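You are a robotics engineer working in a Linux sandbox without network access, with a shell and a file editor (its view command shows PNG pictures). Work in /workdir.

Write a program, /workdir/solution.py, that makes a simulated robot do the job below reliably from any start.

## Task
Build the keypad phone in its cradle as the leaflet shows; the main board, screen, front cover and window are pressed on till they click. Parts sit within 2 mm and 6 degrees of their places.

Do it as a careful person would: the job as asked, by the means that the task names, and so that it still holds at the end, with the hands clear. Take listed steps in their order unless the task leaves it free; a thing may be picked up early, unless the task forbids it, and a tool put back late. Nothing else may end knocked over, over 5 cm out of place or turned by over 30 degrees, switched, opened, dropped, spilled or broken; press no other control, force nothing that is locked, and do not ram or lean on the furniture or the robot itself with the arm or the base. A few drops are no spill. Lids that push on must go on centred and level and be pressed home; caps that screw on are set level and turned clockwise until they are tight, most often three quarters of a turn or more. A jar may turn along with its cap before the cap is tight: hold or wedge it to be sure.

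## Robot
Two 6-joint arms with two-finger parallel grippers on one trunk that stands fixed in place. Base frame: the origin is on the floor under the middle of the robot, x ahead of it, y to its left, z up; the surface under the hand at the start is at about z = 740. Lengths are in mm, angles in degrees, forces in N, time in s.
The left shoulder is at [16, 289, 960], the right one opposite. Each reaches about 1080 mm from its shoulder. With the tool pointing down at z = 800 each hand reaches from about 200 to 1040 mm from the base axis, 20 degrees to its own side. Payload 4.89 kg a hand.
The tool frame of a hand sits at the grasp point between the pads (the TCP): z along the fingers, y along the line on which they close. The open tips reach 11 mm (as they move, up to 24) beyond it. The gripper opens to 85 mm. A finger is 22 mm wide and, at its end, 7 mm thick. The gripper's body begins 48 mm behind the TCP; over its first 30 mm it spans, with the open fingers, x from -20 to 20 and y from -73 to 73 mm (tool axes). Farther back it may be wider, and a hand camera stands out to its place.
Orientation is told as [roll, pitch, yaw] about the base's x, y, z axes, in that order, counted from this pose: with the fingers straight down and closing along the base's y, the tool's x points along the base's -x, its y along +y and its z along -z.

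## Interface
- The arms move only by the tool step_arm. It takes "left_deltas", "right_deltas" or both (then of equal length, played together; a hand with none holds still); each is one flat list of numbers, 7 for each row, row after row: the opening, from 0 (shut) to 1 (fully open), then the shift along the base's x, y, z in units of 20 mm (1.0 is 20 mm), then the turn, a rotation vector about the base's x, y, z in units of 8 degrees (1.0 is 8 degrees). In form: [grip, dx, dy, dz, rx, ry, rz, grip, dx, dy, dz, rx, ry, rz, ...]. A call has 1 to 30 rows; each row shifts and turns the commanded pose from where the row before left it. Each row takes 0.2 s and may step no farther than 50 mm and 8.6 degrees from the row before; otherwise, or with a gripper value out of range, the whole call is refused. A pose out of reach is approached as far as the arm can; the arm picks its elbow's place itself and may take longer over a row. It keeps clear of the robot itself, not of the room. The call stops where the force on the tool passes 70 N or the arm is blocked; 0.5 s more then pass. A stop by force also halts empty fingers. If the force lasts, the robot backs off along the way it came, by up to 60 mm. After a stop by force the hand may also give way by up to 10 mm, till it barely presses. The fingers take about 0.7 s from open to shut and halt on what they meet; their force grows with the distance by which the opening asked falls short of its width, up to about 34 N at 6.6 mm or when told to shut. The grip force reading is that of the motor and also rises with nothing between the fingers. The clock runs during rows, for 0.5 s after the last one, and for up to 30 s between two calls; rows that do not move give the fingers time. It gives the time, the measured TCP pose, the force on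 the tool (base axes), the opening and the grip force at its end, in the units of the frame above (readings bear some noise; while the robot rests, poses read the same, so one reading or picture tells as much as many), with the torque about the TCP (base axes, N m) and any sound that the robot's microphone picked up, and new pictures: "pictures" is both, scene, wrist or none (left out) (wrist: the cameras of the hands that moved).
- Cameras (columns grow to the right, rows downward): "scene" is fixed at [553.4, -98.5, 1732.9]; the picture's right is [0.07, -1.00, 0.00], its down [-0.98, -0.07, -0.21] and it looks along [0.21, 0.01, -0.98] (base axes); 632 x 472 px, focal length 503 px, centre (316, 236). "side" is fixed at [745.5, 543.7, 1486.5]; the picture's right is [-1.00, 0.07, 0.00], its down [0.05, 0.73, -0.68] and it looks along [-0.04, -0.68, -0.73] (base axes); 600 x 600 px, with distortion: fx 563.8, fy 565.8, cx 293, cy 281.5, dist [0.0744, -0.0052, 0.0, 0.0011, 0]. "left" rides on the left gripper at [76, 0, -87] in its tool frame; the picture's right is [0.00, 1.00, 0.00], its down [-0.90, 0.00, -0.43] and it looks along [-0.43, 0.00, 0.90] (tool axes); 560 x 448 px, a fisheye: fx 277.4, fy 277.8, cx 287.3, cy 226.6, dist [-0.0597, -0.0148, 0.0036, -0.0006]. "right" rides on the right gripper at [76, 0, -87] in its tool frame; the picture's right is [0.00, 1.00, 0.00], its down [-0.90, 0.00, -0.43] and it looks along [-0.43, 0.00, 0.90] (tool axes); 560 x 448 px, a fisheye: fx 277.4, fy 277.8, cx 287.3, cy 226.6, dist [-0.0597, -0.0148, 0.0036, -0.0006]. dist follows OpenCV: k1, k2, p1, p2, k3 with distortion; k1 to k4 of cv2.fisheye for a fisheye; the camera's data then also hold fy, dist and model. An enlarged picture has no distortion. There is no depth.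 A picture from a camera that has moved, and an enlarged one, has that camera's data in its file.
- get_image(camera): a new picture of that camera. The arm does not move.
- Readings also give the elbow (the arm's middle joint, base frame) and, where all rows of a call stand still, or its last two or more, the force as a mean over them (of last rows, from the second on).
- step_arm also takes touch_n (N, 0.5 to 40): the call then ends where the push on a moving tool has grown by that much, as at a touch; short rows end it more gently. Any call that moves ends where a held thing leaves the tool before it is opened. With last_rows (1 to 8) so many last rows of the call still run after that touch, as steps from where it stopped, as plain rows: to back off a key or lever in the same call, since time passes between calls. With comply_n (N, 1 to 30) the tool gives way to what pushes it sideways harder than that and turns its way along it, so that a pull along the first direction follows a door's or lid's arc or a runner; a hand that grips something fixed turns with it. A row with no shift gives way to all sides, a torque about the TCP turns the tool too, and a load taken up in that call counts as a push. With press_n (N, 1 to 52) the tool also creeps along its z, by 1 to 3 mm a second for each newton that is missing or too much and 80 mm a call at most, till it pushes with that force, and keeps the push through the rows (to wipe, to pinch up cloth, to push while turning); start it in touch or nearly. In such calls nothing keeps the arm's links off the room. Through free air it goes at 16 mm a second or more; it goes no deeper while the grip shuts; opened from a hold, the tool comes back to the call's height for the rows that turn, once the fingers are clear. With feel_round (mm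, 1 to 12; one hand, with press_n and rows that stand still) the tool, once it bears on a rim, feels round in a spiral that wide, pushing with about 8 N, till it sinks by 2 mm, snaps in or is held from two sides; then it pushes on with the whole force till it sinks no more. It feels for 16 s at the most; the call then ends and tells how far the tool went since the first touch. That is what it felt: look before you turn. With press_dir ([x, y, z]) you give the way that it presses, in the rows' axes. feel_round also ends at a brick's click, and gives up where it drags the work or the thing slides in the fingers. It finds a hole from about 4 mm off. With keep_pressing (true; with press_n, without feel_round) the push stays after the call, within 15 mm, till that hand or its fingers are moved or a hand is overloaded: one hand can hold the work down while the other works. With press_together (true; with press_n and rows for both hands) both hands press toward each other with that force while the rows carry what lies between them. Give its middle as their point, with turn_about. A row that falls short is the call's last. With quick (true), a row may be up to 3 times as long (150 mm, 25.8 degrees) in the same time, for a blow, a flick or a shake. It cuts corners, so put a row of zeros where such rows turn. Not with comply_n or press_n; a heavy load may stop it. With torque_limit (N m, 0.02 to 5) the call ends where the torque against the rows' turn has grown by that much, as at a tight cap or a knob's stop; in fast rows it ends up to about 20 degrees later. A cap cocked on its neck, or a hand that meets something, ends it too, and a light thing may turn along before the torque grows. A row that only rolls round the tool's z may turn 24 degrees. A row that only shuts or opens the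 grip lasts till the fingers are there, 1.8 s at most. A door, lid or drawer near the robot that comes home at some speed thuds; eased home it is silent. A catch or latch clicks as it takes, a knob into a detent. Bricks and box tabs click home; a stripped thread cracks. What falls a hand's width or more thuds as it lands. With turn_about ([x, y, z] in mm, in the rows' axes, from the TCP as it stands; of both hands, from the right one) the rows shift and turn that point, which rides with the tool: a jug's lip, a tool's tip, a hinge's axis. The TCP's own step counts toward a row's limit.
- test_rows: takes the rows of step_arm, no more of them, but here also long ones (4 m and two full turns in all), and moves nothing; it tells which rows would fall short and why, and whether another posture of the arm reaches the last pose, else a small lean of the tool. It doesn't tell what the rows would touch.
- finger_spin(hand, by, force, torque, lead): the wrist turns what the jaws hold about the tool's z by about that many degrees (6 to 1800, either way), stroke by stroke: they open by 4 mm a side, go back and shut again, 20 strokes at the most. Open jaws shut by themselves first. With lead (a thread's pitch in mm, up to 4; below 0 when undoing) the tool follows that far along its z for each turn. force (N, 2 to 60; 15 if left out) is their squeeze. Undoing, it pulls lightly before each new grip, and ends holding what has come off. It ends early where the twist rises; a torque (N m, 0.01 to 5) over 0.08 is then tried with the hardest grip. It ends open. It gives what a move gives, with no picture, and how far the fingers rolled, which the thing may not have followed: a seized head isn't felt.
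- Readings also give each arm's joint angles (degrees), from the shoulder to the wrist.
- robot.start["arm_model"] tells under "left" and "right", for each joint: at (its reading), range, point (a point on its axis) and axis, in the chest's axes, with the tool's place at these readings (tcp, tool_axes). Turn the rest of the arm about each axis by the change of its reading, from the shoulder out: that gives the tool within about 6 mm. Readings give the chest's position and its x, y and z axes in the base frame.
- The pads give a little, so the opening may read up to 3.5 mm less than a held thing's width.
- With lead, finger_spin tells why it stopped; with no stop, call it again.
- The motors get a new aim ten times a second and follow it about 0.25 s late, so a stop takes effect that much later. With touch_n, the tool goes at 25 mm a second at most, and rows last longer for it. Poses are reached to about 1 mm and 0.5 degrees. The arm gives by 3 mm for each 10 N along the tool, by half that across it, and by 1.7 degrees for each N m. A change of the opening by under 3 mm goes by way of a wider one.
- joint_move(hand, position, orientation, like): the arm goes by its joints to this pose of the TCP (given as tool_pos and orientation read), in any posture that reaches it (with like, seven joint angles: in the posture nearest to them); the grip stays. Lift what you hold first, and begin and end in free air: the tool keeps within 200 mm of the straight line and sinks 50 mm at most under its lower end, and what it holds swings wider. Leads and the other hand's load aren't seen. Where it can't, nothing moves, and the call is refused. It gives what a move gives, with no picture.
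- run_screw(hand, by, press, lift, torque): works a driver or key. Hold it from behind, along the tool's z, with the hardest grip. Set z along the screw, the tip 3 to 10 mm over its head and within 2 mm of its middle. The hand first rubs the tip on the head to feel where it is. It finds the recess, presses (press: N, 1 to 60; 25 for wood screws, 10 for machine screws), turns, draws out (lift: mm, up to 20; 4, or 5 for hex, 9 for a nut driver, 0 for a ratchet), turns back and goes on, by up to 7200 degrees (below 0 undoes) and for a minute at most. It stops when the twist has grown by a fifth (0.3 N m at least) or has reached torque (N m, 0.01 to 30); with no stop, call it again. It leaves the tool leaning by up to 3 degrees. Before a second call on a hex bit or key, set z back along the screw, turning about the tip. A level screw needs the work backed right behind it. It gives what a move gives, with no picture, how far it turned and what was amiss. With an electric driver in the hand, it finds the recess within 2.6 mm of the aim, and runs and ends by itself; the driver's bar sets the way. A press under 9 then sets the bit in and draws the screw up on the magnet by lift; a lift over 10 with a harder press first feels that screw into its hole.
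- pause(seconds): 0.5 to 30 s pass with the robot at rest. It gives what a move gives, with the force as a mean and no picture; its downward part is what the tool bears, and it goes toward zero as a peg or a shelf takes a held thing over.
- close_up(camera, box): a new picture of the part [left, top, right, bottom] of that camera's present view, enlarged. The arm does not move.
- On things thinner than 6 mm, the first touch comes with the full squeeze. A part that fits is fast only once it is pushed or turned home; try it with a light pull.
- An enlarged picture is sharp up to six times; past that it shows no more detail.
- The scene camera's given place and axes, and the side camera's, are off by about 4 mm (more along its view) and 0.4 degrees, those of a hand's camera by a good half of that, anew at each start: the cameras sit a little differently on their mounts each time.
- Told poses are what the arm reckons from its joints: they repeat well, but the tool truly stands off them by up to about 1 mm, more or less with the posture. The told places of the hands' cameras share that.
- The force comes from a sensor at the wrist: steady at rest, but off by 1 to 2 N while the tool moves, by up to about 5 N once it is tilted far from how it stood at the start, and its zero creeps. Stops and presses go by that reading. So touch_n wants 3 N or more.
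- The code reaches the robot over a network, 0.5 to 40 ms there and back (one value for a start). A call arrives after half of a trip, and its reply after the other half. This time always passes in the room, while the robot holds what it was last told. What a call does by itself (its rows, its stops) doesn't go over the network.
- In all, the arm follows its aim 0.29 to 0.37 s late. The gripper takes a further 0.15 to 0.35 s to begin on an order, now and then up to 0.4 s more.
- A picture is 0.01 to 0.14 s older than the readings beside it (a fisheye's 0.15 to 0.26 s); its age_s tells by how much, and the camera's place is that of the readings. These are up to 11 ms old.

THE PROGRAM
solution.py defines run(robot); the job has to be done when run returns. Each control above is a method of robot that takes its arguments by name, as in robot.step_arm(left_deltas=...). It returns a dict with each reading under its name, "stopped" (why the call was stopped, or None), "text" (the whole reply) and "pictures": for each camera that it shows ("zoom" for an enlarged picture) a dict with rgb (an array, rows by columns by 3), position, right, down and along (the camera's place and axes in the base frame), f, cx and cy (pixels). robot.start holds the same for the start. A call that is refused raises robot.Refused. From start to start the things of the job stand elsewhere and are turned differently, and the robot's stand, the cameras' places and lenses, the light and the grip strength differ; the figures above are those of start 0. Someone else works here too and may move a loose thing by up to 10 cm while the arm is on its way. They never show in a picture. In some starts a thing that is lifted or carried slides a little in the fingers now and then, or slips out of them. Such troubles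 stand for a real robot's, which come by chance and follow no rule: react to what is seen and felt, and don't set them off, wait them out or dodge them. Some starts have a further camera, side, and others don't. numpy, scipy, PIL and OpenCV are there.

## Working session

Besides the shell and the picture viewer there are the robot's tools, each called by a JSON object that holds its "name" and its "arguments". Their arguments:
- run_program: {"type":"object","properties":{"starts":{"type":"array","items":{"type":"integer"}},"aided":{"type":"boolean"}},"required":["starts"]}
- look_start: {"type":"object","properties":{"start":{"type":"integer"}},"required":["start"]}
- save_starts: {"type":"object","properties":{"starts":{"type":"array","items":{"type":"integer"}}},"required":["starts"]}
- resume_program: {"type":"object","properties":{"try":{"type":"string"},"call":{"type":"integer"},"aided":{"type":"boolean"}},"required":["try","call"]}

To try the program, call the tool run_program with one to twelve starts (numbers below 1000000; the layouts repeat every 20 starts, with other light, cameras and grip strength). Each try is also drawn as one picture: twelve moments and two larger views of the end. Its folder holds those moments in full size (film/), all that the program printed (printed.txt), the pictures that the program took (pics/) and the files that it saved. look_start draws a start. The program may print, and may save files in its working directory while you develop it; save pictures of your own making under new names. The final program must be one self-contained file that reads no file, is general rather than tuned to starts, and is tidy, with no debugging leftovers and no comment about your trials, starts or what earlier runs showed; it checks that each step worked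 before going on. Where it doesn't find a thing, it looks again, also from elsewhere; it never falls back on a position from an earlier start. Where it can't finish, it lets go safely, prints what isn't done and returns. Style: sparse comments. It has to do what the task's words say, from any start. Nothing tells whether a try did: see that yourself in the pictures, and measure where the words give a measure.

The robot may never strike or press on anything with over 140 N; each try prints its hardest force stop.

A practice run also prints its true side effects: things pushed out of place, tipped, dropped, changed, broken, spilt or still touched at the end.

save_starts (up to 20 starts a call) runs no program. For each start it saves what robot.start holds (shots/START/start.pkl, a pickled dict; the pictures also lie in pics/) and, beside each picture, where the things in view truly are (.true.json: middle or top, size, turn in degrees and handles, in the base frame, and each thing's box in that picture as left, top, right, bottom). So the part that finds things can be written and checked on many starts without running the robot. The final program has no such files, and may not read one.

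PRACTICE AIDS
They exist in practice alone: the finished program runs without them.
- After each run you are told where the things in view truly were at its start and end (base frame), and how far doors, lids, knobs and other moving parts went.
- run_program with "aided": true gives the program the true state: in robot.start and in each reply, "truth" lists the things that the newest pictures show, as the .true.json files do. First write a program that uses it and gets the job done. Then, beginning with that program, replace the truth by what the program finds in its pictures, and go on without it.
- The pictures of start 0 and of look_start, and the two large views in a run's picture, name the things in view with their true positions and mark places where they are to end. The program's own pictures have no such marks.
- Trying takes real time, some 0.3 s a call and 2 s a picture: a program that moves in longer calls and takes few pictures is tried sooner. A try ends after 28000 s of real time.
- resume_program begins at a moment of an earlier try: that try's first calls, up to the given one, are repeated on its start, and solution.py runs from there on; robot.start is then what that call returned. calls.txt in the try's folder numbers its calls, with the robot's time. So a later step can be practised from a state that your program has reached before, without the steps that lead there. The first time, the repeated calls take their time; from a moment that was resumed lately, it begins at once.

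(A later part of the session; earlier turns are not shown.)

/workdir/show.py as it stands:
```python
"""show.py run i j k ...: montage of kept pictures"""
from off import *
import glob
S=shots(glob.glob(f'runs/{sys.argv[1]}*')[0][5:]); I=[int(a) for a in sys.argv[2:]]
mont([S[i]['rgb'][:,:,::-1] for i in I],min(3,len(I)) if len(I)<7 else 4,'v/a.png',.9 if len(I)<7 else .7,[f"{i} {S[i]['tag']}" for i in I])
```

```bash
cd /workdir && python3 show.py 025_start19 28 29 30 31 32 35 && cp v/a.png v/b.png; sed -n '/#100 /,/#104 /p' runs/025_start19/log.txt | cut -c1-200
```

```text
      #100 l t=196.0 n=5 at [800.  309.9 788.4 -97.1  -0.1   0. ] err [-0.2 -0.1 -0.5  0.1 -0.1 -0. ] F [-0.1 -0.4 -0.5] o=3.5 w=7.3 g=6.4   
      #101 l t=199.6 n=13 at [853.4  91.6 787.1 -90.4   0.    0. ] err [ 0.   0.1 -0.  -0.2  0.  -0. ] F [-0.2  0.3  0. ] o=3.5 w=4.0 g=0.1  stopped in row 13 (left hand): the held thing left the tool
TROUBLE the left arm did not get there (stopped in row 13 (left hand): the held thing left the tool; the commanded pose is now the measured one)
      #102 l t=201.2 n=5 at [853.4  91.6 802.3 -90.4   0.    0. ] err [0.  0.  0.2 0.  0.  0. ] F [-0.1 -0.3 -0.7] o=3.5 w=4.0 g=0.1   
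      #103 l t=205.0 n=16 at [813.3  90.6 897.2  -0.2  -0.3   0.1] err [-0.1 -0.6 -0.8 -0.2 -0.3  0.1] F [-0.4  0.1 -1.1] o=85.0 w=85.1 g=0.1   
    [picture 29 seek vibration motor box [185, 116, 391, 307] f 661.6]
  seek vibration motor 0.79 [855.94  97.17 761.25 -66.1   -0.     0.  ]
PART vibration motor
      #105 l t=209.7 n=13 at [872.4  60.6 805.9 -65.9   0.1   0. ] err [ 0.2 -0.  -0.1  0.2  0.1 -0. ] F [-0.7  0.4 -0.2] o=0.0 w=0.0 g=11.7   
    [picture 30 locate vibration motor box [248, 131, 328, 211] f 1816.6]
  locate vibration motor 0.92 [857.48  98.02 759.33 -68.31  -0.     0.  ] moved [-0.16  1.75 -1.92 -2.21]
      #107 l t=211.5 n=5 at [857.4  97.8 796.7 -68.2   0.   -0.1] err [-0.1 -0.2 -0.4  0.1  0.  -0.1] F [-0.4  0.1 -0.3] o=0.0 w=0.0 g=12.3   
      #108 l t=214.8 n=22 at [857.2  97.3 787.  -68.2   0.   -0.1] err [-0.3 -0.7 10.   0.1  0.  -0.1] F [ 0.1 -0.3  0.7] o=0.0 w=0.0 g=12.3 {'touch_n': 3.0} stopped in row 14 (left hand): the force o
      #109 l t=216.2 n=4 at [857.6  98.4 795.  -68.2   0.   -0.1] err [ 0.1  0.4  0.   0.1  0.  -0.1] F [-0.3  0.1 -0.5] o=0.0 w=0.0 g=11.9   
  felt -1.07 pose [857.61  97.79 758.26 -68.05  -0.     0.  ] 0.95
      #110 l t=217.6 n=4 at [857.5  97.5 792.9 -68.2   0.   -0.1] err [-0.1 -0.2  0.2 -0.1  0.  -0.1] F [-0.3  0.4  0.1] o=16.0 w=16.1 g=0.0   
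      #111 l t=219.4 n=6 at [857.5  97.2 783.4 -68.2   0.   -0.1] err [-0.1 -0.5 -0.5 -0.1  0.  -0.1] F [-0.5  0.  -0.1] o=16.0 w=16.1 g=0.0 {'touch_n': 3.0}  
      #112 l t=221.4 n=7 at [857.4  97.2 783.6 -68.2   0.   -0.1] err [-0.2 -0.6 -0.3 -0.1  0.  -0.1] F [ 0.3  0.1 -0.1] o=16.0 w=16.1 g=0.0   
      #113 l t=223.4 n=7 at [857.8  97.9 783.6 -68.2   0.   -0.1] err [ 0.2  0.2 -0.4 -0.2  0.  -0.1] F [-0.4  0.1 -0.1] o=16.0 w=16.1 g=0.1   
      #114 l t=225.4 n=7 at [857.8  97.9 783.9 -68.2   0.   -0.1] err [ 0.2  0.1 -0.  -0.2  0.  -0.1] F [-0.5 -0.2  0. ] o=16.0 w=16.1 g=0.0   
    [picture 31 locate vibration motor box [248, 223, 328, 303] f 1866.5]
  open fingers 0.69 [  0.14  -0.69 -25.65  -4.46   0.01   0.1 ] 
      #116 l t=227.1 n=3 at [857.8  97.8 783.8 -67.7   0.   -0.1] err [ 0.2  0.  -0.1  0.3  0.  -0.1] F [-0.5  0.  -0.4] o=3.5 w=7.3 g=6.2   
      #117 l t=228.7 n=5 at [857.8  97.6 795.8 -67.7   0.   -0.1] err [ 0.2 -0.2 -0.1  0.3  0.  -0.1] F [-0.5 -0.3 -0.3] o=3.5 w=7.3 g=6.2   
      #118 l t=230.7 n=7 at [853.   91.3 787.  -89.9  -0.1   0. ] err [-0.3  0.1 -0.1  0.2 -0.1 -0. ] F [-0.5  0.  -0.2] o=3.5 w=7.3 g=5.4   
    [picture 32 place vibration motor box [248, 222, 328, 302] f 1866.5]
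  in hand 0.77 [ 0.15 -0.4   0.   -0.03 -0.01  0.02] w 7.3 5.4
    [picture 33 place vibration motor box [174, 52, 351, 334] f 438.4]
  phone: cradle 1.0 [-0.02 -0.38 -0.    0.01]
  phone: back shell 0.87 [ 0.4   0.    0.   -0.01]
      #121 l t=232.9 n=7 at [853.3  91.2 787.2 -89.9  -0.1   0. ] err [-0.1  0.3 -0.   0.2 -0.1  0.1] F [-0.2 -0.1  0. ] o=3.5 w=7.3 g=6.1   
      #122 l t=234.8 n=7 at [853.   90.6 786.9 -89.9  -0.1   0. ] err [-0.4 -0.3 -0.3  0.2 -0.1  0.1] F [-0.4 -0.2 -0.1] o=3.5 w=7.3 g=5.8   
      #123 l t=236.8 n=7 at [853.1  91.3 786.8 -89.9  -0.1   0. ] err [-0.2  0.4 -0.4  0.1 -0.1  0. ] F [-0.2  0.  -0.2] o=3.5 w=7.3 g=6.0   
      #124 l t=238.8 n=7 at [853.2  91.4 786.7 -89.9  -0.1   0. ] err [-0.1  0.5 -0.4  0.2 -0.1  0. ] F [-0.4  0.  -0.3] o=3.5 w=7.3 g=6.1   
      #125 l t=240.8 n=7 at [853.2  91.4 786.9 -89.9  -0.1   0. ] err [-0.2  0.5 -0.3  0.2 -0.1  0. ] F [ 0.1  0.4 -0.4] o=3.5 w=7.3 g=6.0   
      #126 l t=242.8 n=7 at [853.4  91.1 786.9 -89.9  -0.1   0. ] err [ 0.   0.2 -0.2  0.2 -0.1  0. ] F [-0.2  0.2 -0.2] o=3.5 w=7.3 g=5.9   
    [picture 34 place vibration motor box [247, 223, 327, 303] f 1866.5]
  in hand 0.81 [-0.13 -0.04 -0.   -0.03 -0.02  0.02] w 7.3 5.9
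      #128 l t=245.0 n=7 at [853.2  90.9 782.1 -89.9  -0.1   0. ] err [-0.2 -0.1  0.3  0.2 -0.1  0. ] F [-0.8  0.2  0.2] o=3.5 w=7.3 g=6.2 {'touch_n': 3.0}  
  DOWN vibration motor False [-0.06 -0.2   2.94  0.15 -0.12  0.02] F [-0.8  0.2  0.2]
      #129 l t=246.2 n=3 at [853.2  90.9 782.3 -90.4  -0.1   0. ] err [-0.2 -0.1  0.5 -0.3 -0.1  0. ] F [-0.7 -0.7  0.5] o=8.5 w=9.2 g=0.1   
      #130 l t=247.8 n=5 at [853.5  90.9 795.6 -90.4  -0.1   0. ] err [ 0.1 -0.1 -0.2 -0.3 -0.1  0. ] F [-0.2  0.1 -0.9] o=8.5 w=9.2 g=0.1   
      #131 l t=249.6 n=6 at [852.9  40.4 805.9 -90.    0.1  -0.1] err [-0.3 -0.3 -0.1  0.1  0.1 -0.1] F [-0.5  0.4 -0.2] o=85.0 w=84.7 g=0.1   
    [picture 35 inspect vibration motor box [187, 0, 343, 270] f 385.1]
  phone: cradle 0.99 [ 0.15 -0.07 -0.   -0.02]
  phone: back shell 0.94 [-0.21  0.3  -0.   -0.03]
  INSPECT vibration motor 1.0 0.95 [-0.13 -0.04  0.07]
      #133 l t=252.7 n=6 at [853.7  90.4 791.6 -90.    0.1  -0.1] err [ 0.1 -0.2  0.3  0.1  0.1 -0.1] F [-0.2  0.1 -0.3] o=0.0 w=0.0 g=17.1   
      #134 l t=255.7 n=22 at [853.9  90.3 782.6 -90.    0.1  -0.1] err [ 0.3 -0.3 11.3  0.1  0.1 -0.1] F [-1.  -0.2  0.3] o=0.0 w=0.0 g=12.2 {'touch_n': 3.0} stopped in row 12 (left hand): the force o
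  TAP vibration motor 0.34 False
      #135 l t=257.1 n=4 at [853.5  90.5 790.9 -90.    0.1  -0.1] err [-0.1 -0.1  0.3  0.1  0.1 -0.1] F [ 0.1 -0.1 -0.2] o=0.0 w=0.0 g=17.5   
PART loudspeaker
      #136 l t=260.7 n=15 at [732.3 314.6 898.2   0.1   0.    0. ] err [ 0.3  0.1  0.2  0.1 -0.   0. ] F [-0.3 -0.3 -0.4] o=85.0 w=84.7 g=0.2   
    [picture 36 seek loudspeaker box [185, 116, 390, 307] f 665.2]
  seek loudspeaker 0.94 [806.89 347.99 749.34 -98.     0.     0.  ]
      #138 l t=265.9 n=16 at [801.9 308.1 805.9 -98.1  -0.1   0.2] err [ 0.6 -0.3 -0.1 -0.1 -0.1  0.2] F [-0.4 -0.2 -0.3] o=0.0 w=0.0 g=16.7   
    [picture 37 locate loudspeaker box [243, 124, 330, 206] f 1671.3]
  locate loudspeaker 0.59 [804.88 347.41 750.91 -99.    -0.    -0.  ] moved [ 0.85 -1.9   1.57 -1.  ]
      #140 l t=267.6 n=5 at [804.9 347.2 788.4 -99.1  -0.1   0.2] err [ 0.  -0.2 -0.1 -0.1 -0.1  0.2] F [-0.2  0.   0.1] o=0.0 w=0.0 g=16.9   
      #141 l t=270.6 n=22 at [805.4 346.9 780.3 -99.1  -0.1   0.2] err [ 0.5 -0.4 11.8 -0.1 -0.1  0.2] F [-0.2  0.   0. ] o=0.0 w=0.0 g=12.5 {'touch_n': 3.0} stopped in row 12 (left hand): the force o
      #142 l t=272.0 n=4 at [804.6 347.  787.4 -99.1  -0.1   0.2] err [-0.3 -0.3 -0.9 -0.1 -0.1  0.2] F [-0.3 -0.1 -0.6] o=0.0 w=0.0 g=16.6   
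  felt 0.7 pose [804.93 347.57 751.62 -99.    -0.    -0.  ] 0.85
      #143 l t=273.4 n=4 at [805.2 348.  784.4 -99.1  -0.1   0.2] err [ 0.3  0.4  0.1 -0.1 -0.1  0.2] F [-0.4 -0.2 -0.2] o=27.1 w=27.9 g=0.0   
      #144 l t=275.2 n=6 at [805.4 347.7 775.2 -99.1  -0.1   0.2] err [ 0.4  0.  -0.3 -0.1 -0.1  0.1] F [-0.2 -0.4  0. ] o=27.1 w=27.9 g=0.1 {'touch_n': 3.0}  
      #145 l t=277.2 n=7 at [805.  346.9 775.4 -99.1   0.   -0.3] err [ 0.  -0.7 -0.1 -0.1  0.  -0.3] F [-0.4 -0.2  0.2] o=27.1 w=27.9 g=0.0   
    [picture 38 locate loudspeaker box [248, 223, 328, 303] f 1866.5]
  open fingers 0.98 [ -0.66  -0.29 -23.79   0.1   -0.     0.3 ] 
      #147 l t=278.8 n=3 at [805.  346.9 775.4 -99.1   0.   -0.3] err [ 0.  -0.6 -0.1 -0.1  0.  -0.2] F [ 0.   0.  -0.2] o=14.6 w=18.0 g=4.8   
      #148 l t=280.4 n=5 at [805.  346.9 787.4 -99.1   0.   -0.3] err [ 0.  -0.6 -0.1 -0.1  0.  -0.2] F [-0.6  0.4 -0.8] o=14.6 w=18.0 g=5.5   
      #149 l t=283.8 n=14 at [832.7  89.7 785.4 -90.   -0.1   0.2] err [ 0.1 -0.4  0.1  0.1 -0.1  0.2] F [ 0.1 -0.1 -0.4] o=14.6 w=18.0 g=4.9   
    [picture 39 place loudspeaker box [248, 223, 328, 303] f 1866.5]
  in hand 0.84 [ 0.36 -0.32  0.   -0.   -0.02  0.06] w 18.0 4.9
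    [picture 40 place loudspeaker box [214, 48, 394, 334] f 433.3]
  phone: cradle 1.0 [ 0.21 -0.36 -0.    0.01]
  phone: back shell 0.91 [0.05 0.05 0.   0.04]
      #152 l t=286.0 n=7 at [832.5  90.2 785.4 -90.    0.    0.2] err [-0.2  0.   0.1  0.1  0.   0.3] F [ 0.   0.1 -0.6] o=14.6 w=18.0 g=5.7   
    [picture 41 place loudspeaker box [248, 223, 328, 303] f 1866.5]
  in hand 0.86 [ 0.24 -0.    0.   -0.   -0.03  0.11] w 18.0 5.7
      #154 l t=287.7 n=5 at [832.9  90.3 782.  -90.    0.    0.2] err [0.2 0.1 0.1 0.1 0.  0.2] F [-0.1 -0.2  1.5] o=14.6 w=18.0 g=4.9 {'touch_n': 3.0}  
  DOWN loudspeaker False [ 0.14  0.35  4.7   0.1  -0.03  0.31] F [-0.1 -0.2  1.5]
      #155 l t=289.6 n=3 at [832.5  90.3 781.8 -90.    0.    0. ] err [-0.2  0.1 -0.1  0.1  0.   0. ] F [-0.7 -0.3  1.8] o=19.6 w=20.5 g=0.1   
      #156 l t=291.2 n=5 at [832.7  90.2 795.6 -90.    0.    0.1] err [ 0.   0.  -0.3  0.1  0.   0.1] F [-0.6  0.  -0.6] o=19.6 w=20.5 g=0.0   
      #157 l t=293.0 n=6 at [832.4  40.6 805.5 -90.   -0.1   0. ] err [-0.2 -0.1 -0.5  0.1 -0.1  0. ] F [-0.5  0.3 -0.4] o=85.0 w=85.1 g=0.0   
    [picture 42 inspect loudspeaker box [224, 0, 381, 271] f 389.1]
  phone: cradle 0.98 [-0.02 -0.17 -0.    0.01]
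  phone: back shell 0.95 [ 0.19 -0.05 -0.    0.05]
  INSPECT loudspeaker 0.88 0.62 [-0.57  0.24 -0.  ]
      #159 l t=296.1 n=6 at [832.5  90.7 791.  -90.   -0.1   0. ] err [ 0.   0.1 -0.2  0.1 -0.1  0. ] F [-0.2  0.2 -0.2] o=0.0 w=0.0 g=17.6   
      #160 l t=299.0 n=22 at [832.8  90.8 782.6 -90.   -0.1   0. ] err [ 0.3  0.2 11.4  0.1 -0.1  0. ] F [-0.4 -0.1  0.4] o=0.0 w=0.0 g=12.0 {'touch_n': 3.0} stopped in row 12 (left hand): the force o
  TAP loudspeaker 0.4 False
      #161 l t=300.4 n=4 at [832.4  90.8 790.2 -90.   -0.1   0. ] err [-0.1  0.2 -0.4  0.1 -0.1  0. ] F [-0.7 -0.4 -0.3] o=0.0 w=0.0 g=17.5   
PART torch lamp
      #162 l t=304.0 n=15 at [732.  314.  898.4   0.    0.1  -0.2] err [ 0.  -0.5  0.4 -0.   0.1 -0.2] F [ 0.1 -0.4 -0.2] o=85.0 w=84.7 g=0.0   
    [picture 43 seek torch lamp box [186, 117, 391, 308] f 666.0]
  seek torch lamp 0.9 [757.96 354.4  746.6  -97.36   0.     0.  ]
      #164 l t=307.1 n=7 at [798.1 349.2 805.7  -7.3   0.   -0.4] err [ 0.4 -0.  -0.3  0.1  0.  -0.4] F [-0.2  0.   0.3] o=0.0 w=0.0 g=15.5   
    [picture 44 locate torch lamp box [249, 124, 329, 204] f 1786.7]
  locate torch lamp 0.91 [756.9  353.6  746.16 -97.08   0.     0.  ] moved [ 0.93 -0.95 -0.43  0.28]
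      #166 l t=308.9 n=5 at [756.9 353.9 784.2  -7.3  -0.1   0.1] err [-0.   0.3  0.3 -0.2 -0.1  0.1] F [-0.5  0.   0. ] o=0.0 w=0.0 g=16.3   
      #167 l t=310.8 n=22 at [756.8 354.1 780.   -7.3  -0.1   0.1] err [-0.1  0.4 16.1 -0.2 -0.1  0.1] F [-0.2 -0.4  0.6] o=0.0 w=0.0 g=12.4 {'touch_n': 3.0} stopped in row 7 (left hand): the force on
      #168 l t=312.2 n=4 at [756.7 354.3 787.4  -7.3  -0.1   0.1] err [-0.2  0.6 -0.6 -0.2 -0.1  0.1] F [-0.3  0.2 -0.5] o=0.0 w=0.0 g=16.1   
  felt 5.15 pose [755.71 353.9  751.32 -97.06   0.     0.  ] 0.98
      #169 l t=313.6 n=4 at [755.3 353.6 785.4  -7.3  -0.1   0.1] err [-0.4 -0.3 -0.3 -0.3 -0.1  0.1] F [-0.1  0.1 -0.1] o=15.1 w=16.1 g=0.1   
      #170 l t=315.4 n=6 at [755.4 353.9 777.2  -7.3  -0.1   0.1] err [-0.2 -0.   0.2 -0.3 -0.1  0.1] F [-0.4  0.1  0. ] o=15.1 w=16.1 g=0.0 {'touch_n': 3.0}  
    [picture 45 locate torch lamp box [248, 223, 328, 303] f 1866.5]
  open fingers 0.63 [ -0.15  -0.68 -25.88 -87.16  -0.09  -0.1 ] 
      #172 l t=317.1 n=3 at [755.4 353.9 777.2  -7.3  -0.1   0.1] err [-0.2 -0.   0.2 -0.3 -0.1  0.1] F [-0.2  0.1 -0.2] o=2.6 w=6.8 g=8.6   
      #173 l t=318.6 n=5 at [755.3 353.5 788.8  -7.3  -0.1   0.1] err [-0.3 -0.4 -0.2 -0.3 -0.1  0.1] F [-0.2 -0.2 -0.4] o=2.6 w=6.8 g=8.7   
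      #174 l t=322.2 n=15 at [841.1  58.4 787.2  -0.2   0.3  -0.2] err [ 0.3 -0.3 -0.2 -0.1  0.3 -0.2] F [-0.4 -0.1 -0.1] o=2.6 w=6.8 g=8.7   
    [picture 46 place torch lamp box [248, 222, 328, 302] f 1866.5]
  in hand 0.61 [ 0.35 -0.33  0.   -0.   -0.    0.02] w 6.8 8.7
    [picture 47 place torch lamp box [226, 173, 463, 309] f 540.5]
  phone: cradle 1.0 [0.12 0.12 0.   0.05]
  phone: back shell 0.92 [-0.37  0.35  0.   -0.04]
      #177 l t=324.4 n=7 at [841.4  59.4 787.2  -0.2   0.3  -0.2] err [ 0.5  0.2 -0.2 -0.2  0.3 -0.2] F [-0.7  0.  -0.6] o=2.6 w=6.8 g=9.4   
      #178 l t=326.4 n=7 at [840.9  59.7 787.3  -0.2   0.3  -0.2] err [ 0.   0.5 -0.1 -0.2  0.3 -0.2] F [-0.5 -0.1 -0.7] o=2.6 w=5.9 g=8.1   
      #179 l t=328.4 n=7 at [840.3  59.2 787.6  -0.2   0.3  -0.2] err [-0.6  0.   0.2 -0.2  0.3 -0.2] F [-0.2  0.2 -0.4] o=2.6 w=5.9 g=8.0   
      #180 l t=330.4 n=7 at [841.2  59.  787.4  -0.2  -0.3   0. ] err [ 0.3 -0.2 -0.  -0.1 -0.3  0.1] F [-0.5 -0.3  0. ] o=2.6 w=5.9 g=8.3   
      #181 l t=332.4 n=7 at [841.2  58.9 787.1  -0.2  -0.3   0. ] err [ 0.3 -0.3 -0.3 -0.1 -0.3  0. ] F [-0.4 -0.1 -0.2] o=2.6 w=5.9 g=7.4   
    [picture 48 place torch lamp box [248, 222, 328, 302] f 1866.5]
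  in hand 0.62 [ 1.23  0.02  0.   -0.01  0.01  0.02] w 5.9 7.4
      #183 l t=334.5 n=7 at [839.9  59.6 786.9   0.3   0.2   0.3] err [ 0.2  0.5 -0.5  0.3  0.2  0.3] F [-0.1  0.1 -0.2] o=2.6 w=5.9 g=7.7   
      #184 l t=336.5 n=7 at [839.9  59.1 787.7   0.3   0.2   0.3] err [ 0.3 -0.1  0.3  0.4  0.2  0.3] F [-0.5 -0.1 -0.1] o=2.6 w=5.9 g=7.7   
    [picture 49 place torch lamp box [248, 224, 328, 304] f 1866.5]
  in hand 0.69 [ 0.59 -0.16 -0.   -0.    0.01  0.02] w 5.9 7.7
      #186 l t=338.6 n=7 at [839.   59.5 787.6  -0.2  -0.1  -0.4] err [-0.1  0.1  0.2 -0.2 -0.  -0.3] F [-0.6  0.2 -0.1] o=2.6 w=5.9 g=8.3   
    [picture 50 place torch lamp box [247, 225, 327, 305] f 1863.3]
  in hand 0.73 [-0.22  0.04  0.   -0.01  0.    0.02] w 5.9 8.3
      #188 l t=340.7 n=7 at [839.   59.4 782.1  -0.2  -0.1  -0.4] err [-0.   0.  -0.2 -0.2 -0.  -0.3] F [-0.4 -0.3 -0.2] o=2.6 w=5.9 g=7.9 {'touch_n': 3.0}  
  DOWN torch lamp False [ 0.09 -0.24  2.71 -0.19 -0.38  0.1 ] F [-0.4 -0.3 -0.2]
      #189 l t=341.9 n=3 at [839.   59.4 782.1  -0.2  -0.1  -0.4] err [-0.   0.  -0.2 -0.2 -0.  -0.3] F [-0.3  0.   0.2] o=7.6 w=7.9 g=0.1   
      #190 l t=343.4 n=5 at [838.9  59.8 796.3  -0.2  -0.1  -0.4] err [-0.1  0.4  0.  -0.2 -0.  -0.3] F [-0.2 -0.2 -0.5] o=7.6 w=7.9 g=0.0   
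      #191 l t=345.2 n=6 at [890.6  58.9 806.2  -0.1  -0.1  -0.1] err [-0.2 -0.   0.2  0.1 -0.1 -0.1] F [-0.2 -0.4  0.3] o=85.0 w=84.7 g=0.1   
    [picture 51 inspect torch lamp box [229, 72, 453, 220] f 510.3]
  phone: cradle 1.0 [ 0.03  0.01 -0.    0.02]
  phone: back shell 0.92 [ 0.08 -0.28 -0.    0.03]
  INSPECT torch lamp 0.87 0.88 [ 0.   -1.81  7.06]
      #193 l t=348.1 n=6 at [839.1  58.8 791.    6.8  -0.1  -0.1] err [ 0.2 -0.  -0.2 -0.2 -0.1 -0.1] F [-0.2 -0.2 -0.2] o=0.0 w=0.0 g=16.7   
      #194 l t=350.5 n=22 at [839.4  58.7 785.6   6.8   0.   -0.1] err [ 0.5 -0.1 14.4 -0.1 -0.  -0. ] F [-0.5  0.   0.4] o=0.0 w=0.0 g=16.0 {'touch_n': 3.0} stopped in row 10 (left hand): the force o
< truncated lines 140-453 >
...0.1] o=36.5 w=40.0 g=6.5   
    [picture 99 place call keypad box [227, 220, 348, 300] f 1223.3]
  in hand 0.89 [ 0.03 -0.14 -0.    0.01 -0.63 -0.39] w 40.0 6.5
      #407 l t=732.6 n=7 at [840.4 121.2 784.6  89.9   0.    0.1] err [-0.  -0.1 -0.1 -0.  -0.2 -0.2] F [-0.7 -0.5  2.3] o=36.5 w=40.0 g=6.5 {'touch_n': 3.0}  
  DOWN call keypad False [ 0.03  0.2   2.34 -0.06  0.64  0.29] F [-0.7 -0.5  2.3]
      #408 l t=734.4 n=3 at [840.6 121.9 783.7  89.9   0.4   0.3] err [ 0.2  0.6 -1.  -0.   0.2 -0. ] F [-1.  -0.5  0.9] o=41.5 w=42.0 g=0.1   
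      #409 l t=736.8 n=5 at [840.5 122.2 798.4  89.8   0.4   0.4] err [ 0.1  0.9 -0.3 -0.1  0.2  0.1] F [-0.4 -0.6 -0.6] o=41.5 w=41.6 g=0.1   
      #410 l t=738.6 n=6 at [841.1 167.1 805.5  89.8  -0.2   0. ] err [ 0.3 -0.1 -0.5 -0.1 -0.2 -0. ] F [-0.5 -0.5  0. ] o=85.0 w=84.7 g=0.2   
    [picture 100 inspect call keypad box [210, 0, 368, 272] f 397.2]
  phone: cradle 0.97 [-0.27 -0.22 -0.01 -0.01]
  phone: back shell 1.0 [ 0.32 -0.04 -0.   -0.05]
  phone: main board 0.79 [ 0.31 -0.09 -0.   -0.06]
  INSPECT call keypad 0.9 0.88 [ 0.39 -0.08 -0.34]
      #412 l t=741.6 n=6 at [840.9 119.6 799.4  89.8  -0.2   0. ] err [ 0.5 -0.2  0.5 -0.1 -0.2 -0. ] F [ 0.  -0.3  0. ] o=0.0 w=0.0 g=16.0   
      #413 l t=744.6 n=22 at [841.  119.6 790.7  89.8  -0.2   0. ] err [ 0.6 -0.2 11.8 -0.1 -0.2 -0. ] F [-0.4 -0.7  1. ] o=0.0 w=0.0 g=12.2 {'touch_n': 3.0} stopped in row 12 (left hand): the force o
  TAP call keypad 0.85 False
      #414 l t=746.0 n=4 at [840.5 119.7 798.1  89.8  -0.2   0. ] err [ 0.1 -0.1 -0.6 -0.1 -0.2 -0. ] F [-0.4 -0.7 -0.4] o=0.0 w=0.0 g=15.3   
PART number keypad
      #415 l t=748.2 n=8 at [819.6  -6.8 805.3  62.7   0.    0.1] err [-0.6 -0.1 -0.7  0.2  0.   0.1] F [-0.2 -0.5 -0.3] o=60.0 w=60.7 g=0.2   
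    [picture 101 locate number keypad box [223, 112, 351, 218] f 1102.8]
  locate number keypad 0.95 [ 801.93  -46.49  752.14 -117.38    0.      0.  ] moved [3.75 2.19 5.14 0.14]
      #417 l t=750.8 n=5 at [802.1 -46.4 790.4  62.7   0.    0. ] err [ 0.1  0.1 -0.1  0.1  0.  -0. ] F [-0.3 -0.4 -0.5] o=0.0 w=0.0 g=16.2   
      #418 l t=754.0 n=22 at [802.2 -46.4 780.9  62.7   0.    0.1] err [ 0.2  0.1 10.4  0.1  0.   0.1] F [-0.7 -0.2  0.8] o=0.0 w=0.0 g=12.1 {'touch_n': 3.0} stopped in row 13 (left hand): the force o
      #419 l t=755.4 n=4 at [802.1 -46.3 788.7  62.7   0.    0.1] err [ 0.1  0.2 -0.2  0.1  0.   0.1] F [-0.2 -0.1 -0.3] o=0.0 w=0.0 g=16.1   
  felt -0.68 pose [ 801.98  -46.39  751.47 -117.37    0.      0.  ] 0.93
      #420 l t=756.8 n=4 at [802.3 -46.4 782.4  62.7   0.    0.1] err [ 0.3 -0.  -0.5  0.1  0.   0.1] F [-0.2 -0.6  0.2] o=48.9 w=49.3 g=0.1   
      #421 l t=758.6 n=6 at [801.7 -46.3 773.8  62.7   0.    0.1] err [-0.3  0.1  0.4  0.1  0.   0. ] F [-0.6 -0.8  0.1] o=48.9 w=49.3 g=0.0 {'touch_n': 3.0}  
      #422 l t=760.6 n=7 at [801.6 -46.3 773.7  62.7   0.    0.1] err [-0.4  0.1  0.3  0.1  0.   0.1] F [-0.9 -0.5 -0.1] o=48.9 w=49.3 g=0.2   
    [picture 102 locate number keypad box [231, 225, 344, 305] f 1307.3]
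  open fingers 0.92 [  0.    -0.23 -22.23 179.93   0.     0.1 ] 
      #424 l t=762.2 n=3 at [801.6 -46.3 773.8  62.7   0.    0.1] err [-0.4  0.1  0.3  0.1  0.   0.1] F [-0.7 -0.6 -0.1] o=36.4 w=40.0 g=6.8   
      #425 l t=763.8 n=5 at [801.8 -46.2 785.6  62.7   0.    0.1] err [-0.2  0.2  0.1  0.1  0.   0.1] F [-0.4 -0.7 -0.1] o=36.4 w=40.0 g=6.5   
      #426 l t=766.6 n=11 at [840.5 141.2 790.6  89.8   0.   -0.1] err [-0.1  0.4  0.  -0.2  0.  -0.1] F [-0.3 -1.1 -0.2] o=36.4 w=40.0 g=6.4   
    [picture 103 place number keypad box [227, 223, 350, 305] f 1197.7]
  in hand 1.0 [ 0.22 -0.21  0.   -0.05 -0.83  0.09] w 40.0 6.4
    [picture 104 place number keypad box [202, 60, 375, 315] f 512.4]
  phone: cradle 1.0 [-0.46 -0.11 -0.   -0.02]
  phone: back shell 1.0 [-0.15  0.03 -0.    0.06]
  phone: main board 0.85 [-0.02  0.09  0.   -0.05]
      #429 l t=768.9 n=7 at [840.7 141.7 790.8  90.3   0.6  -0.4] err [ 0.4  0.1  0.2  0.3 -0.2 -0.3] F [-0.7 -0.9 -0.2] o=36.4 w=40.0 g=6.4   
      #430 l t=770.9 n=7 at [840.5 141.6 790.9  90.3   1.1  -0.1] err [ 0.2  0.   0.4  0.2  0.2 -0. ] F [-0.7 -0.4 -0.3] o=36.4 w=40.0 g=6.5   
    [picture 105 place number keypad box [227, 223, 349, 306] f 1205.7]
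  in hand 0.98 [-0.1  -0.1  -0.   -0.02 -0.76  0.04] w 40.0 6.5
      #432 l t=773.0 n=7 at [840.4 141.7 784.9  90.3   1.1  -0.1] err [ 0.1  0.1 -0.   0.2  0.2 -0. ] F [-0.5 -0.5  0.2] o=36.4 w=40.0 g=6.5 {'touch_n': 3.0}  
  DOWN number keypad False [ 0.12  0.18  2.35  0.24 -0.34  0.06] F [-0.5 -0.5  0.2]
      #433 l t=774.8 n=3 at [840.5 141.7 784.9  90.3   1.1  -0.1] err [ 0.2  0.1 -0.   0.2  0.2 -0. ] F [-0.5 -0.5 -0.1] o=41.4 w=41.6 g=0.0   
      #434 l t=776.4 n=5 at [840.7 141.6 798.8  90.3   1.1  -0.1] err [ 0.4  0.  -0.1  0.2  0.2 -0. ] F [-0.8 -0.9 -0.1] o=41.4 w=41.6 g=0.0   
      #435 l t=778.2 n=6 at [840.9 190.9 805.9  89.8   0.3   0. ] err [ 0.1 -0.2 -0.1 -0.1  0.3 -0. ] F [-0.5 -0.8 -0.3] o=85.0 w=85.1 g=0.1   
    [picture 106 inspect number keypad box [210, 0, 367, 243] f 431.4]
  phone: cradle 1.0 [-0.28 -0.02 -0.   -0.03]
  phone: back shell 1.0 [-0.08  0.   -0.   -0.05]
  phone: main board 0.74 [ 0.05 -0.18 -0.    0.24]
  INSPECT number keypad 0.84 0.86 [-0.01  0.48 -0.1 ]
      #437 l t=781.0 n=6 at [840.3 141.4 798.6  89.8  -0.1  -0.2] err [-0.1  0.  -0.1 -0.1 -0.1 -0.2] F [-0.3 -0.5  0. ] o=0.0 w=0.0 g=17.7   
      #438 l t=783.9 n=22 at [840.3 141.4 790.6  89.8  -0.1  -0.1] err [-0.1  0.  11.9 -0.1 -0.  -0.1] F [-0.6 -0.4  1. ] o=0.0 w=0.0 g=12.2 {'touch_n': 3.0} stopped in row 12 (left hand): the force o
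  TAP number keypad 0.85 False
      #439 l t=785.3 n=4 at [840.4 141.2 798.3  89.8  -0.1  -0.2] err [ 0.  -0.2 -0.3 -0.1 -0.  -0.2] F [-0.4 -0.9 -0.6] o=0.0 w=0.0 g=17.5   
PART front cover
      #440 l t=787.7 n=9 at [729.2  -2.3 805.8  62.6   0.1  -0.2] err [-0.5  0.3 -0.2  0.   0.1 -0.2] F [-0.2 -0.6 -0.3] o=60.0 w=60.5 g=0.1   
    [picture 107 locate front cover box [214, 36, 361, 278] f 513.6]
  locate front cover 0.99 [ 712.57  -40.46  743.97 -117.39    0.      0.  ] moved [ 1.45  2.19 -0.54  0.04]
      #442 l t=790.4 n=5 at [742.9 -29.1 785.8  62.6   0.    0. ] err [-0.   0.  -0.3  0.  -0.   0. ] F [-0.1 -0.7 -0.1] o=0.0 w=0.0 g=16.4   
      #443 l t=793.5 n=22 at [742.8 -29.  777.1  62.6   0.    0. ] err [-0.1  0.1 11.   0.  -0.   0. ] F [-0.8 -1.   0. ] o=0.0 w=0.0 g=12.3 {'touch_n': 3.0} stopped in row 13 (left hand): the force o
      #444 l t=794.9 n=4 at [742.6 -29.  785.2  62.6   0.    0. ] err [-0.3  0.1  0.1  0.  -0.   0. ] F [-0.3 -0.4 -0.3] o=0.0 w=0.0 g=17.1   
  felt -0.05 pose [ 712.57  -40.46  743.92 -117.39    0.      0.  ] 1.0
      #445 l t=796.9 n=7 at [712.4 -40.9 781.5  62.6   0.1  -0.1] err [-0.2 -0.4  0.1  0.   0.1 -0.1] F [-0.7 -0.8 -0.1] o=59.0 w=59.2 g=0.0   
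      #446 l t=799.1 n=8 at [712.7 -40.8 768.4  62.6   0.1  -0.1] err [ 0.1 -0.3  0.2  0.   0.1 -0.1] F [-0.3 -0.7  0.4] o=59.0 w=59.2 g=0.0 {'touch_n': 3.0}  
    [picture 108 locate front cover box [214, 128, 364, 353] f 620.8]
  open fingers 0.99 [   0.23    0.03  -24.48 -179.98    0.1    -0.1 ] 
      #448 l t=800.8 n=3 at [712.7 -40.8 768.3  62.6   0.1  -0.1] err [ 0.1 -0.3  0.1  0.   0.1 -0.1] F [-0.6 -0.8  0.4] o=46.5 w=49.9 g=6.3   
      #449 l t=802.4 n=5 at [712.3 -40.6 779.9  62.6   0.1  -0.1] err [-0.3 -0.1 -0.3  0.   0.1 -0.1] F [ 0.1 -0.8 -0.1] o=46.5 w=49.9 g=7.1   
      #450 l t=805.4 n=12 at [840.9 109.  794.1  89.8  -0.4   0. ] err [ 0.2 -0.1  0.4 -0.1 -0.4  0. ] F [-0.3 -0.9 -0.4] o=46.5 w=49.9 g=6.5   
    [picture 109 place front cover box [208, 123, 369, 355] f 596.5]
  in hand 0.6 [-0.07  0.07 -0.01  0.26 -1.66  0.73] w 49.9 6.5
    [picture 110 place front cover box [204, 90, 374, 343] f 535.9]
  phone: cradle 1.0 [-0.17  0.12  0.   -0.01]
  phone: back shell 0.53 [-0.03 -0.01  0.    0.05]
      #453 l t=807.6 n=7 at [841.1 110.6 793.4  89.7   1.7  -0.8] err [ 0.5  0.6 -0.3  0.1  0.1 -0.1] F [-0.5 -0.7 -0.9] o=46.5 w=49.9 g=6.3   
      #454 l t=809.6 n=7 at [840.3 110.2 793.5  89.7   1.7  -0.8] err [-0.3  0.2 -0.2  0.1  0.1 -0. ] F [-0.1 -0.8 -0.6] o=46.5 w=49.9 g=6.9   
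      #455 l t=811.5 n=7 at [840.5 110.6 793.3  89.7   1.7  -0.8] err [-0.1  0.6 -0.4  0.1  0.1 -0. ] F [-0.2 -0.9 -0.3] o=46.5 w=49.9 g=6.7   
      #456 l t=813.5 n=7 at [840.4 110.4 793.6  89.7   1.7  -0.8] err [-0.2  0.4 -0.1  0.1  0.1 -0. ] F [-0.5 -1.2 -0.3] o=46.5 w=49.9 g=6.5   
      #457 l t=815.5 n=7 at [840.6 110.2 793.8  89.7   1.7  -0.8] err [-0.   0.1  0.1  0.1  0.1 -0. ] F [-0.5 -0.6  0.2] o=46.5 w=49.9 g=6.8   
    [picture 111 place front cover box [209, 122, 367, 357] f 588.8]
  in hand 0.62 [ 0.19  0.31  0.    0.14 -2.03  1.31] w 49.9 6.8
      #459 l t=817.6 n=7 at [840.5 109.8 793.7  89.4   2.1  -1.2] err [-0.1 -0.2 -0.  -0.   0.   0.1] F [-0.7 -0.7 -0.4] o=46.5 w=49.9 g=6.5   
    [picture 112 place front cover box [210, 122, 367, 358] f 585.6]
  in hand 0.62 [ 0.03 -0.13 -0.   -0.03 -2.13  1.84] w 49.9 6.5
      #461 l t=820.2 n=14 at [840.3 109.7 787.1  89.4   2.1  -1.2] err [-0.3 -0.2  5.9 -0.   0.   0.1] F [-0.6 -0.9  0.7] o=46.5 w=49.9 g=6.4 {'touch_n': 3.0} stopped in row 10 (left hand): the force 
  DOWN front cover True [ 0.3  -0.29  6.4  -0.09  0.03 -0.64] F [-0.6 -0.9  0.7]
      #462 l t=822.0 n=3 at [840.3 109.7 787.1  89.4   2.1  -1.1] err [-0.3 -0.2  0.  -0.   0.   0.2] F [-0.5 -1.2  0.1] o=51.5 w=52.4 g=0.1   
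      #463 l t=823.6 n=5 at [840.4 109.8 801.1  89.4   2.1  -1.1] err [-0.2 -0.1 -0.  -0.   0.   0.2] F [-0.8 -0.6 -0.5] o=51.5 w=52.4 g=0.2   
      #464 l t=825.4 n=6 at [841.  158.8 806.3  90.   -0.2   0.1] err [ 0.2 -0.5  0.3  0.1 -0.2  0.1] F [-0.4 -0.9 -0.2] o=85.0 w=85.1 g=0.0   
    [picture 113 inspect front cover box [211, 7, 368, 278] f 412.7]
  phone: cradle 1.0 [-0.05  0.09 -0.   -0.04]
  phone: back shell 0.0 [0. 0. 0. 0.]
  INSPECT front cover 0.98 0.96 [ 0.27 -0.21 -0.1 ]
      #466 l t=828.1 n=6 at [841.3 109.  797.3  90.   -0.2   0.1] err [ 0.5 -0.4 -0.4  0.1 -0.2  0.1] F [-0.1 -0.8  0.2] o=38.0 w=38.1 g=0.1   
      #467 l t=831.2 n=22 at [841.2 109.2 789.5  90.1  -0.2   0.2] err [ 0.3 -0.1 11.8  0.2 -0.2  0.2] F [-0.2 -0.9  0.9] o=38.0 w=38.5 g=0.0 {'touch_n': 3.0} stopped in row 13 (left hand): the force 
  HEARD snap 467
  TAP front cover 0.82 True
      #468 l t=832.8 n=5 at [841.6 109.2 789.   90.   -0.1   0.2] err [ 0.7 -0.1 -0.5  0.1 -0.1  0.2] F [-1.  -0.1  7.5] o=38.0 w=38.7 g=0.9 {'press_n': 8}  
  press 8 0.34 [-1.  -0.1  7.5] True
      #469 l t=834.4 n=5 at [841.1 109.4 795.2  90.   -0.2   0.1] err [ 0.2  0.1 -4.6  0.1 -0.2  0.1] F [-0.2 -1.4 -0.2] o=38.0 w=38.1 g=0.0   
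PART window
      #470 l t=841.0 n=30 at [ 752.3 -139.   806.3 -117.5   -0.1    0. ] err [-0.4  0.7  0.3  0.  -0.1  0. ] F [-0.6 -0.4 -0.1] o=60.0 w=60.1 g=0.0   
    [picture 114 locate window box [226, 99, 352, 226] f 1090.7]
  locate window 0.95 [ 770.35 -107.62  750.07 -117.44   -0.      0.  ] moved [3.41 0.83 4.29 0.04]
      #472 l t=843.4 n=5 at [ 770.5 -107.5  784.9 -117.5   -0.1    0. ] err [ 0.1  0.1  0.4 -0.1 -0.1  0. ] F [-0.9 -1.  -0.1] o=0.0 w=0.0 g=17.3   
      #473 l t=846.3 n=22 at [ 770.2 -107.5  776.4 -117.5    0.     0. ] err [-0.2  0.1 11.8 -0.1  0.   0. ] F [-0.6 -0.7  0.7] o=0.0 w=0.0 g=11.9 {'touch_n': 3.0} stopped in row 12 (left hand): the f
      #474 l t=847.7 n=4 at [ 770.2 -107.5  784.6 -117.5   -0.1    0. ] err [-0.2  0.1  0.2 -0.1 -0.1  0. ] F [-0.3 -0.5 -0.1] o=0.0 w=0.0 g=18.0   
  felt 0.85 pose [ 770.42 -107.48  750.92 -117.44    0.      0.  ] 0.87
      #475 l t=849.1 n=4 at [ 770.3 -107.7  776.7 -117.5   -0.1    0. ] err [-0.1 -0.2 -0.  -0.1 -0.1  0. ] F [-0.5 -0.6  0. ] o=49.0 w=49.5 g=0.1   
      #476 l t=850.5 n=4 at [ 770.2 -107.7  771.6 -117.5   -0.1    0. ] err [-0.2 -0.2  0.4 -0.1 -0.1  0. ] F [-0.6 -0.3  0. ] o=49.0 w=49.5 g=0.0 {'touch_n': 3.0}  
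      #477 l t=852.5 n=7 at [ 770.1 -107.8  771.4 -117.5   -0.1    0. ] err [-0.3 -0.3  0.2 -0.1 -0.1  0. ] F [-0.3 -0.5 -0.1] o=49.0 w=49.5 g=0.0   
    [picture 115 locate window box [230, 211, 347, 311] f 1254.4]
  open fingers 0.92 [  0.33   0.05 -20.49   0.09   0.1    0.  ] 
      #479 l t=854.1 n=3 at [ 770.1 -107.8  771.5 -117.5   -0.1    0. ] err [-0.3 -0.3  0.3 -0.1 -0.1  0. ] F [-0.5 -0.8 -0.1] o=36.5 w=40.0 g=6.2   
      #480 l t=855.7 n=5 at [ 770.3 -107.6  783.3 -117.5   -0.1    0. ] err [-0.1 -0.1  0.1 -0.1 -0.1  0. ] F [-0.7 -0.8 -0.5] o=36.5 w=40.0 g=6.4   
      #481 l t=858.7 n=12 at [840.2  83.3 793.9 -90.4   0.4   0. ] err [-0.4 -0.3 -0.  -0.3  0.4  0. ] F [-0.8 -1.1 -0.2] o=36.5 w=40.0 g=6.0   
    [picture 116 place window box [226, 208, 351, 315] f 1166.8]
  in hand 0.98 [ 0.7  -0.08  0.   -0.08 -0.82  0.07] w 40.0 6.0
    [picture 117 place window box [202, 65, 372, 319] f 520.5]
  phone: cradle 1.0 [ 0.29 -0.24 -0.   -0.01]
  phone: back shell 0.0 [0. 0. 0. 0.]
  phone: front cover 0.89 [ 0.01 -0.14  0.   -0.16]
      #484 l t=860.9 n=7 at [840.2  83.7 793.5 -90.4   1.   -0.3] err [-0.  -0.1 -0.4 -0.1  0.2 -0.2] F [-0.7 -0.1 -0.2] o=36.5 w=40.0 g=5.7   
    [picture 118 place window box [226, 209, 351, 317] f 1164.3]
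  in hand 1.0 [-0.2   0.05 -0.   -0.05 -0.82  0.19] w 40.0 5.7
      #486 l t=863.1 n=7 at [840.2  83.7 789.3 -90.4   1.   -0.3] err [-0.  -0.1  0.4 -0.1  0.2 -0.2] F [-0.9 -0.6  1. ] o=36.5 w=40.0 g=6.1 {'touch_n': 3.0}  
  DOWN window False [-0.16 -0.04  3.39 -0.21  0.18 -0.11] F [-0.9 -0.6  1. ]
      #487 l t=865.0 n=3 at [840.2  83.8 789.1 -90.4   1.   -0.3] err [-0.   0.   0.2 -0.1  0.2 -0.2] F [-0.5 -0.6 -0.1] o=41.5 w=41.6 g=0.1   
      #488 l t=866.6 n=5 at [840.1  83.9 802.3 -90.4   1.   -0.3] err [-0.1  0.1 -0.6 -0.1  0.2 -0.2] F [-0.4 -0.6 -0.4] o=41.5 w=42.0 g=0.1   
      #489 l t=868.4 n=6 at [839.8  33.7 806.2 -90.4   0.3   0.1] err [-0.4  0.4  0.2 -0.3  0.3  0.1] F [-0.9 -0.2  0. ] o=85.0 w=85.1 g=0.1   
    [picture 119 inspect window box [209, 0, 366, 249] f 424.8]
  phone: cradle 1.0 [-0.06 -0.17 -0.   -0.01]
  phone: back shell 0.0 [ 0.  0.  0. -0.]
  phone: front cover 0.84 [ 0.08 -0.04  0.   -0.04]
  INSPECT window 0.62 0.66 [ 0.03 -0.78  0.05]
      #491 l t=871.5 n=6 at [840.3  83.3 799.8 -90.4   0.3   0.1] err [ 0.2 -0.1 -0.1 -0.3  0.3  0.1] F [-0.6 -0.8 -0.1] o=0.0 w=0.0 g=17.6   
      #492 l t=874.5 n=22 at [840.4  83.3 791.3 -90.4   0.3   0.1] err [ 0.3 -0.  11.4 -0.2  0.3  0.1] F [-0.4 -0.6  0.9] o=0.0 w=0.0 g=12.6 {'touch_n': 3.0} stopped in row 13 (left hand): the force o
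  HEARD snap 492
  TAP window 0.4 True
      #493 l t=876.1 n=5 at [840.5  83.3 791.  -90.4   0.3   0.1] err [ 0.4 -0.  -0.3 -0.2  0.3  0.1] F [-2.4 -0.2  7.8] o=0.0 w=0.0 g=12.5 {'press_n': 8}  
  press 8 0.1 [-2.4 -0.2  7.8] True
      #494 l t=877.7 n=5 at [840.4  83.1 797.2 -90.4   0.3   0.1] err [ 0.3 -0.2 -4.4 -0.2  0.3  0.1] F [-0.5 -0.8 -0.9] o=0.0 w=0.0 g=18.1   
      #495 l t=882.0 n=18 at [429.4 471.  979.7   0.1  -0.2  -0.2] err [-0.4  0.6 -0.3  0.1 -0.2 -0.2] F [-0.6 -1.1 -0.9] o=85.0 w=85.1 g=0.0   
```

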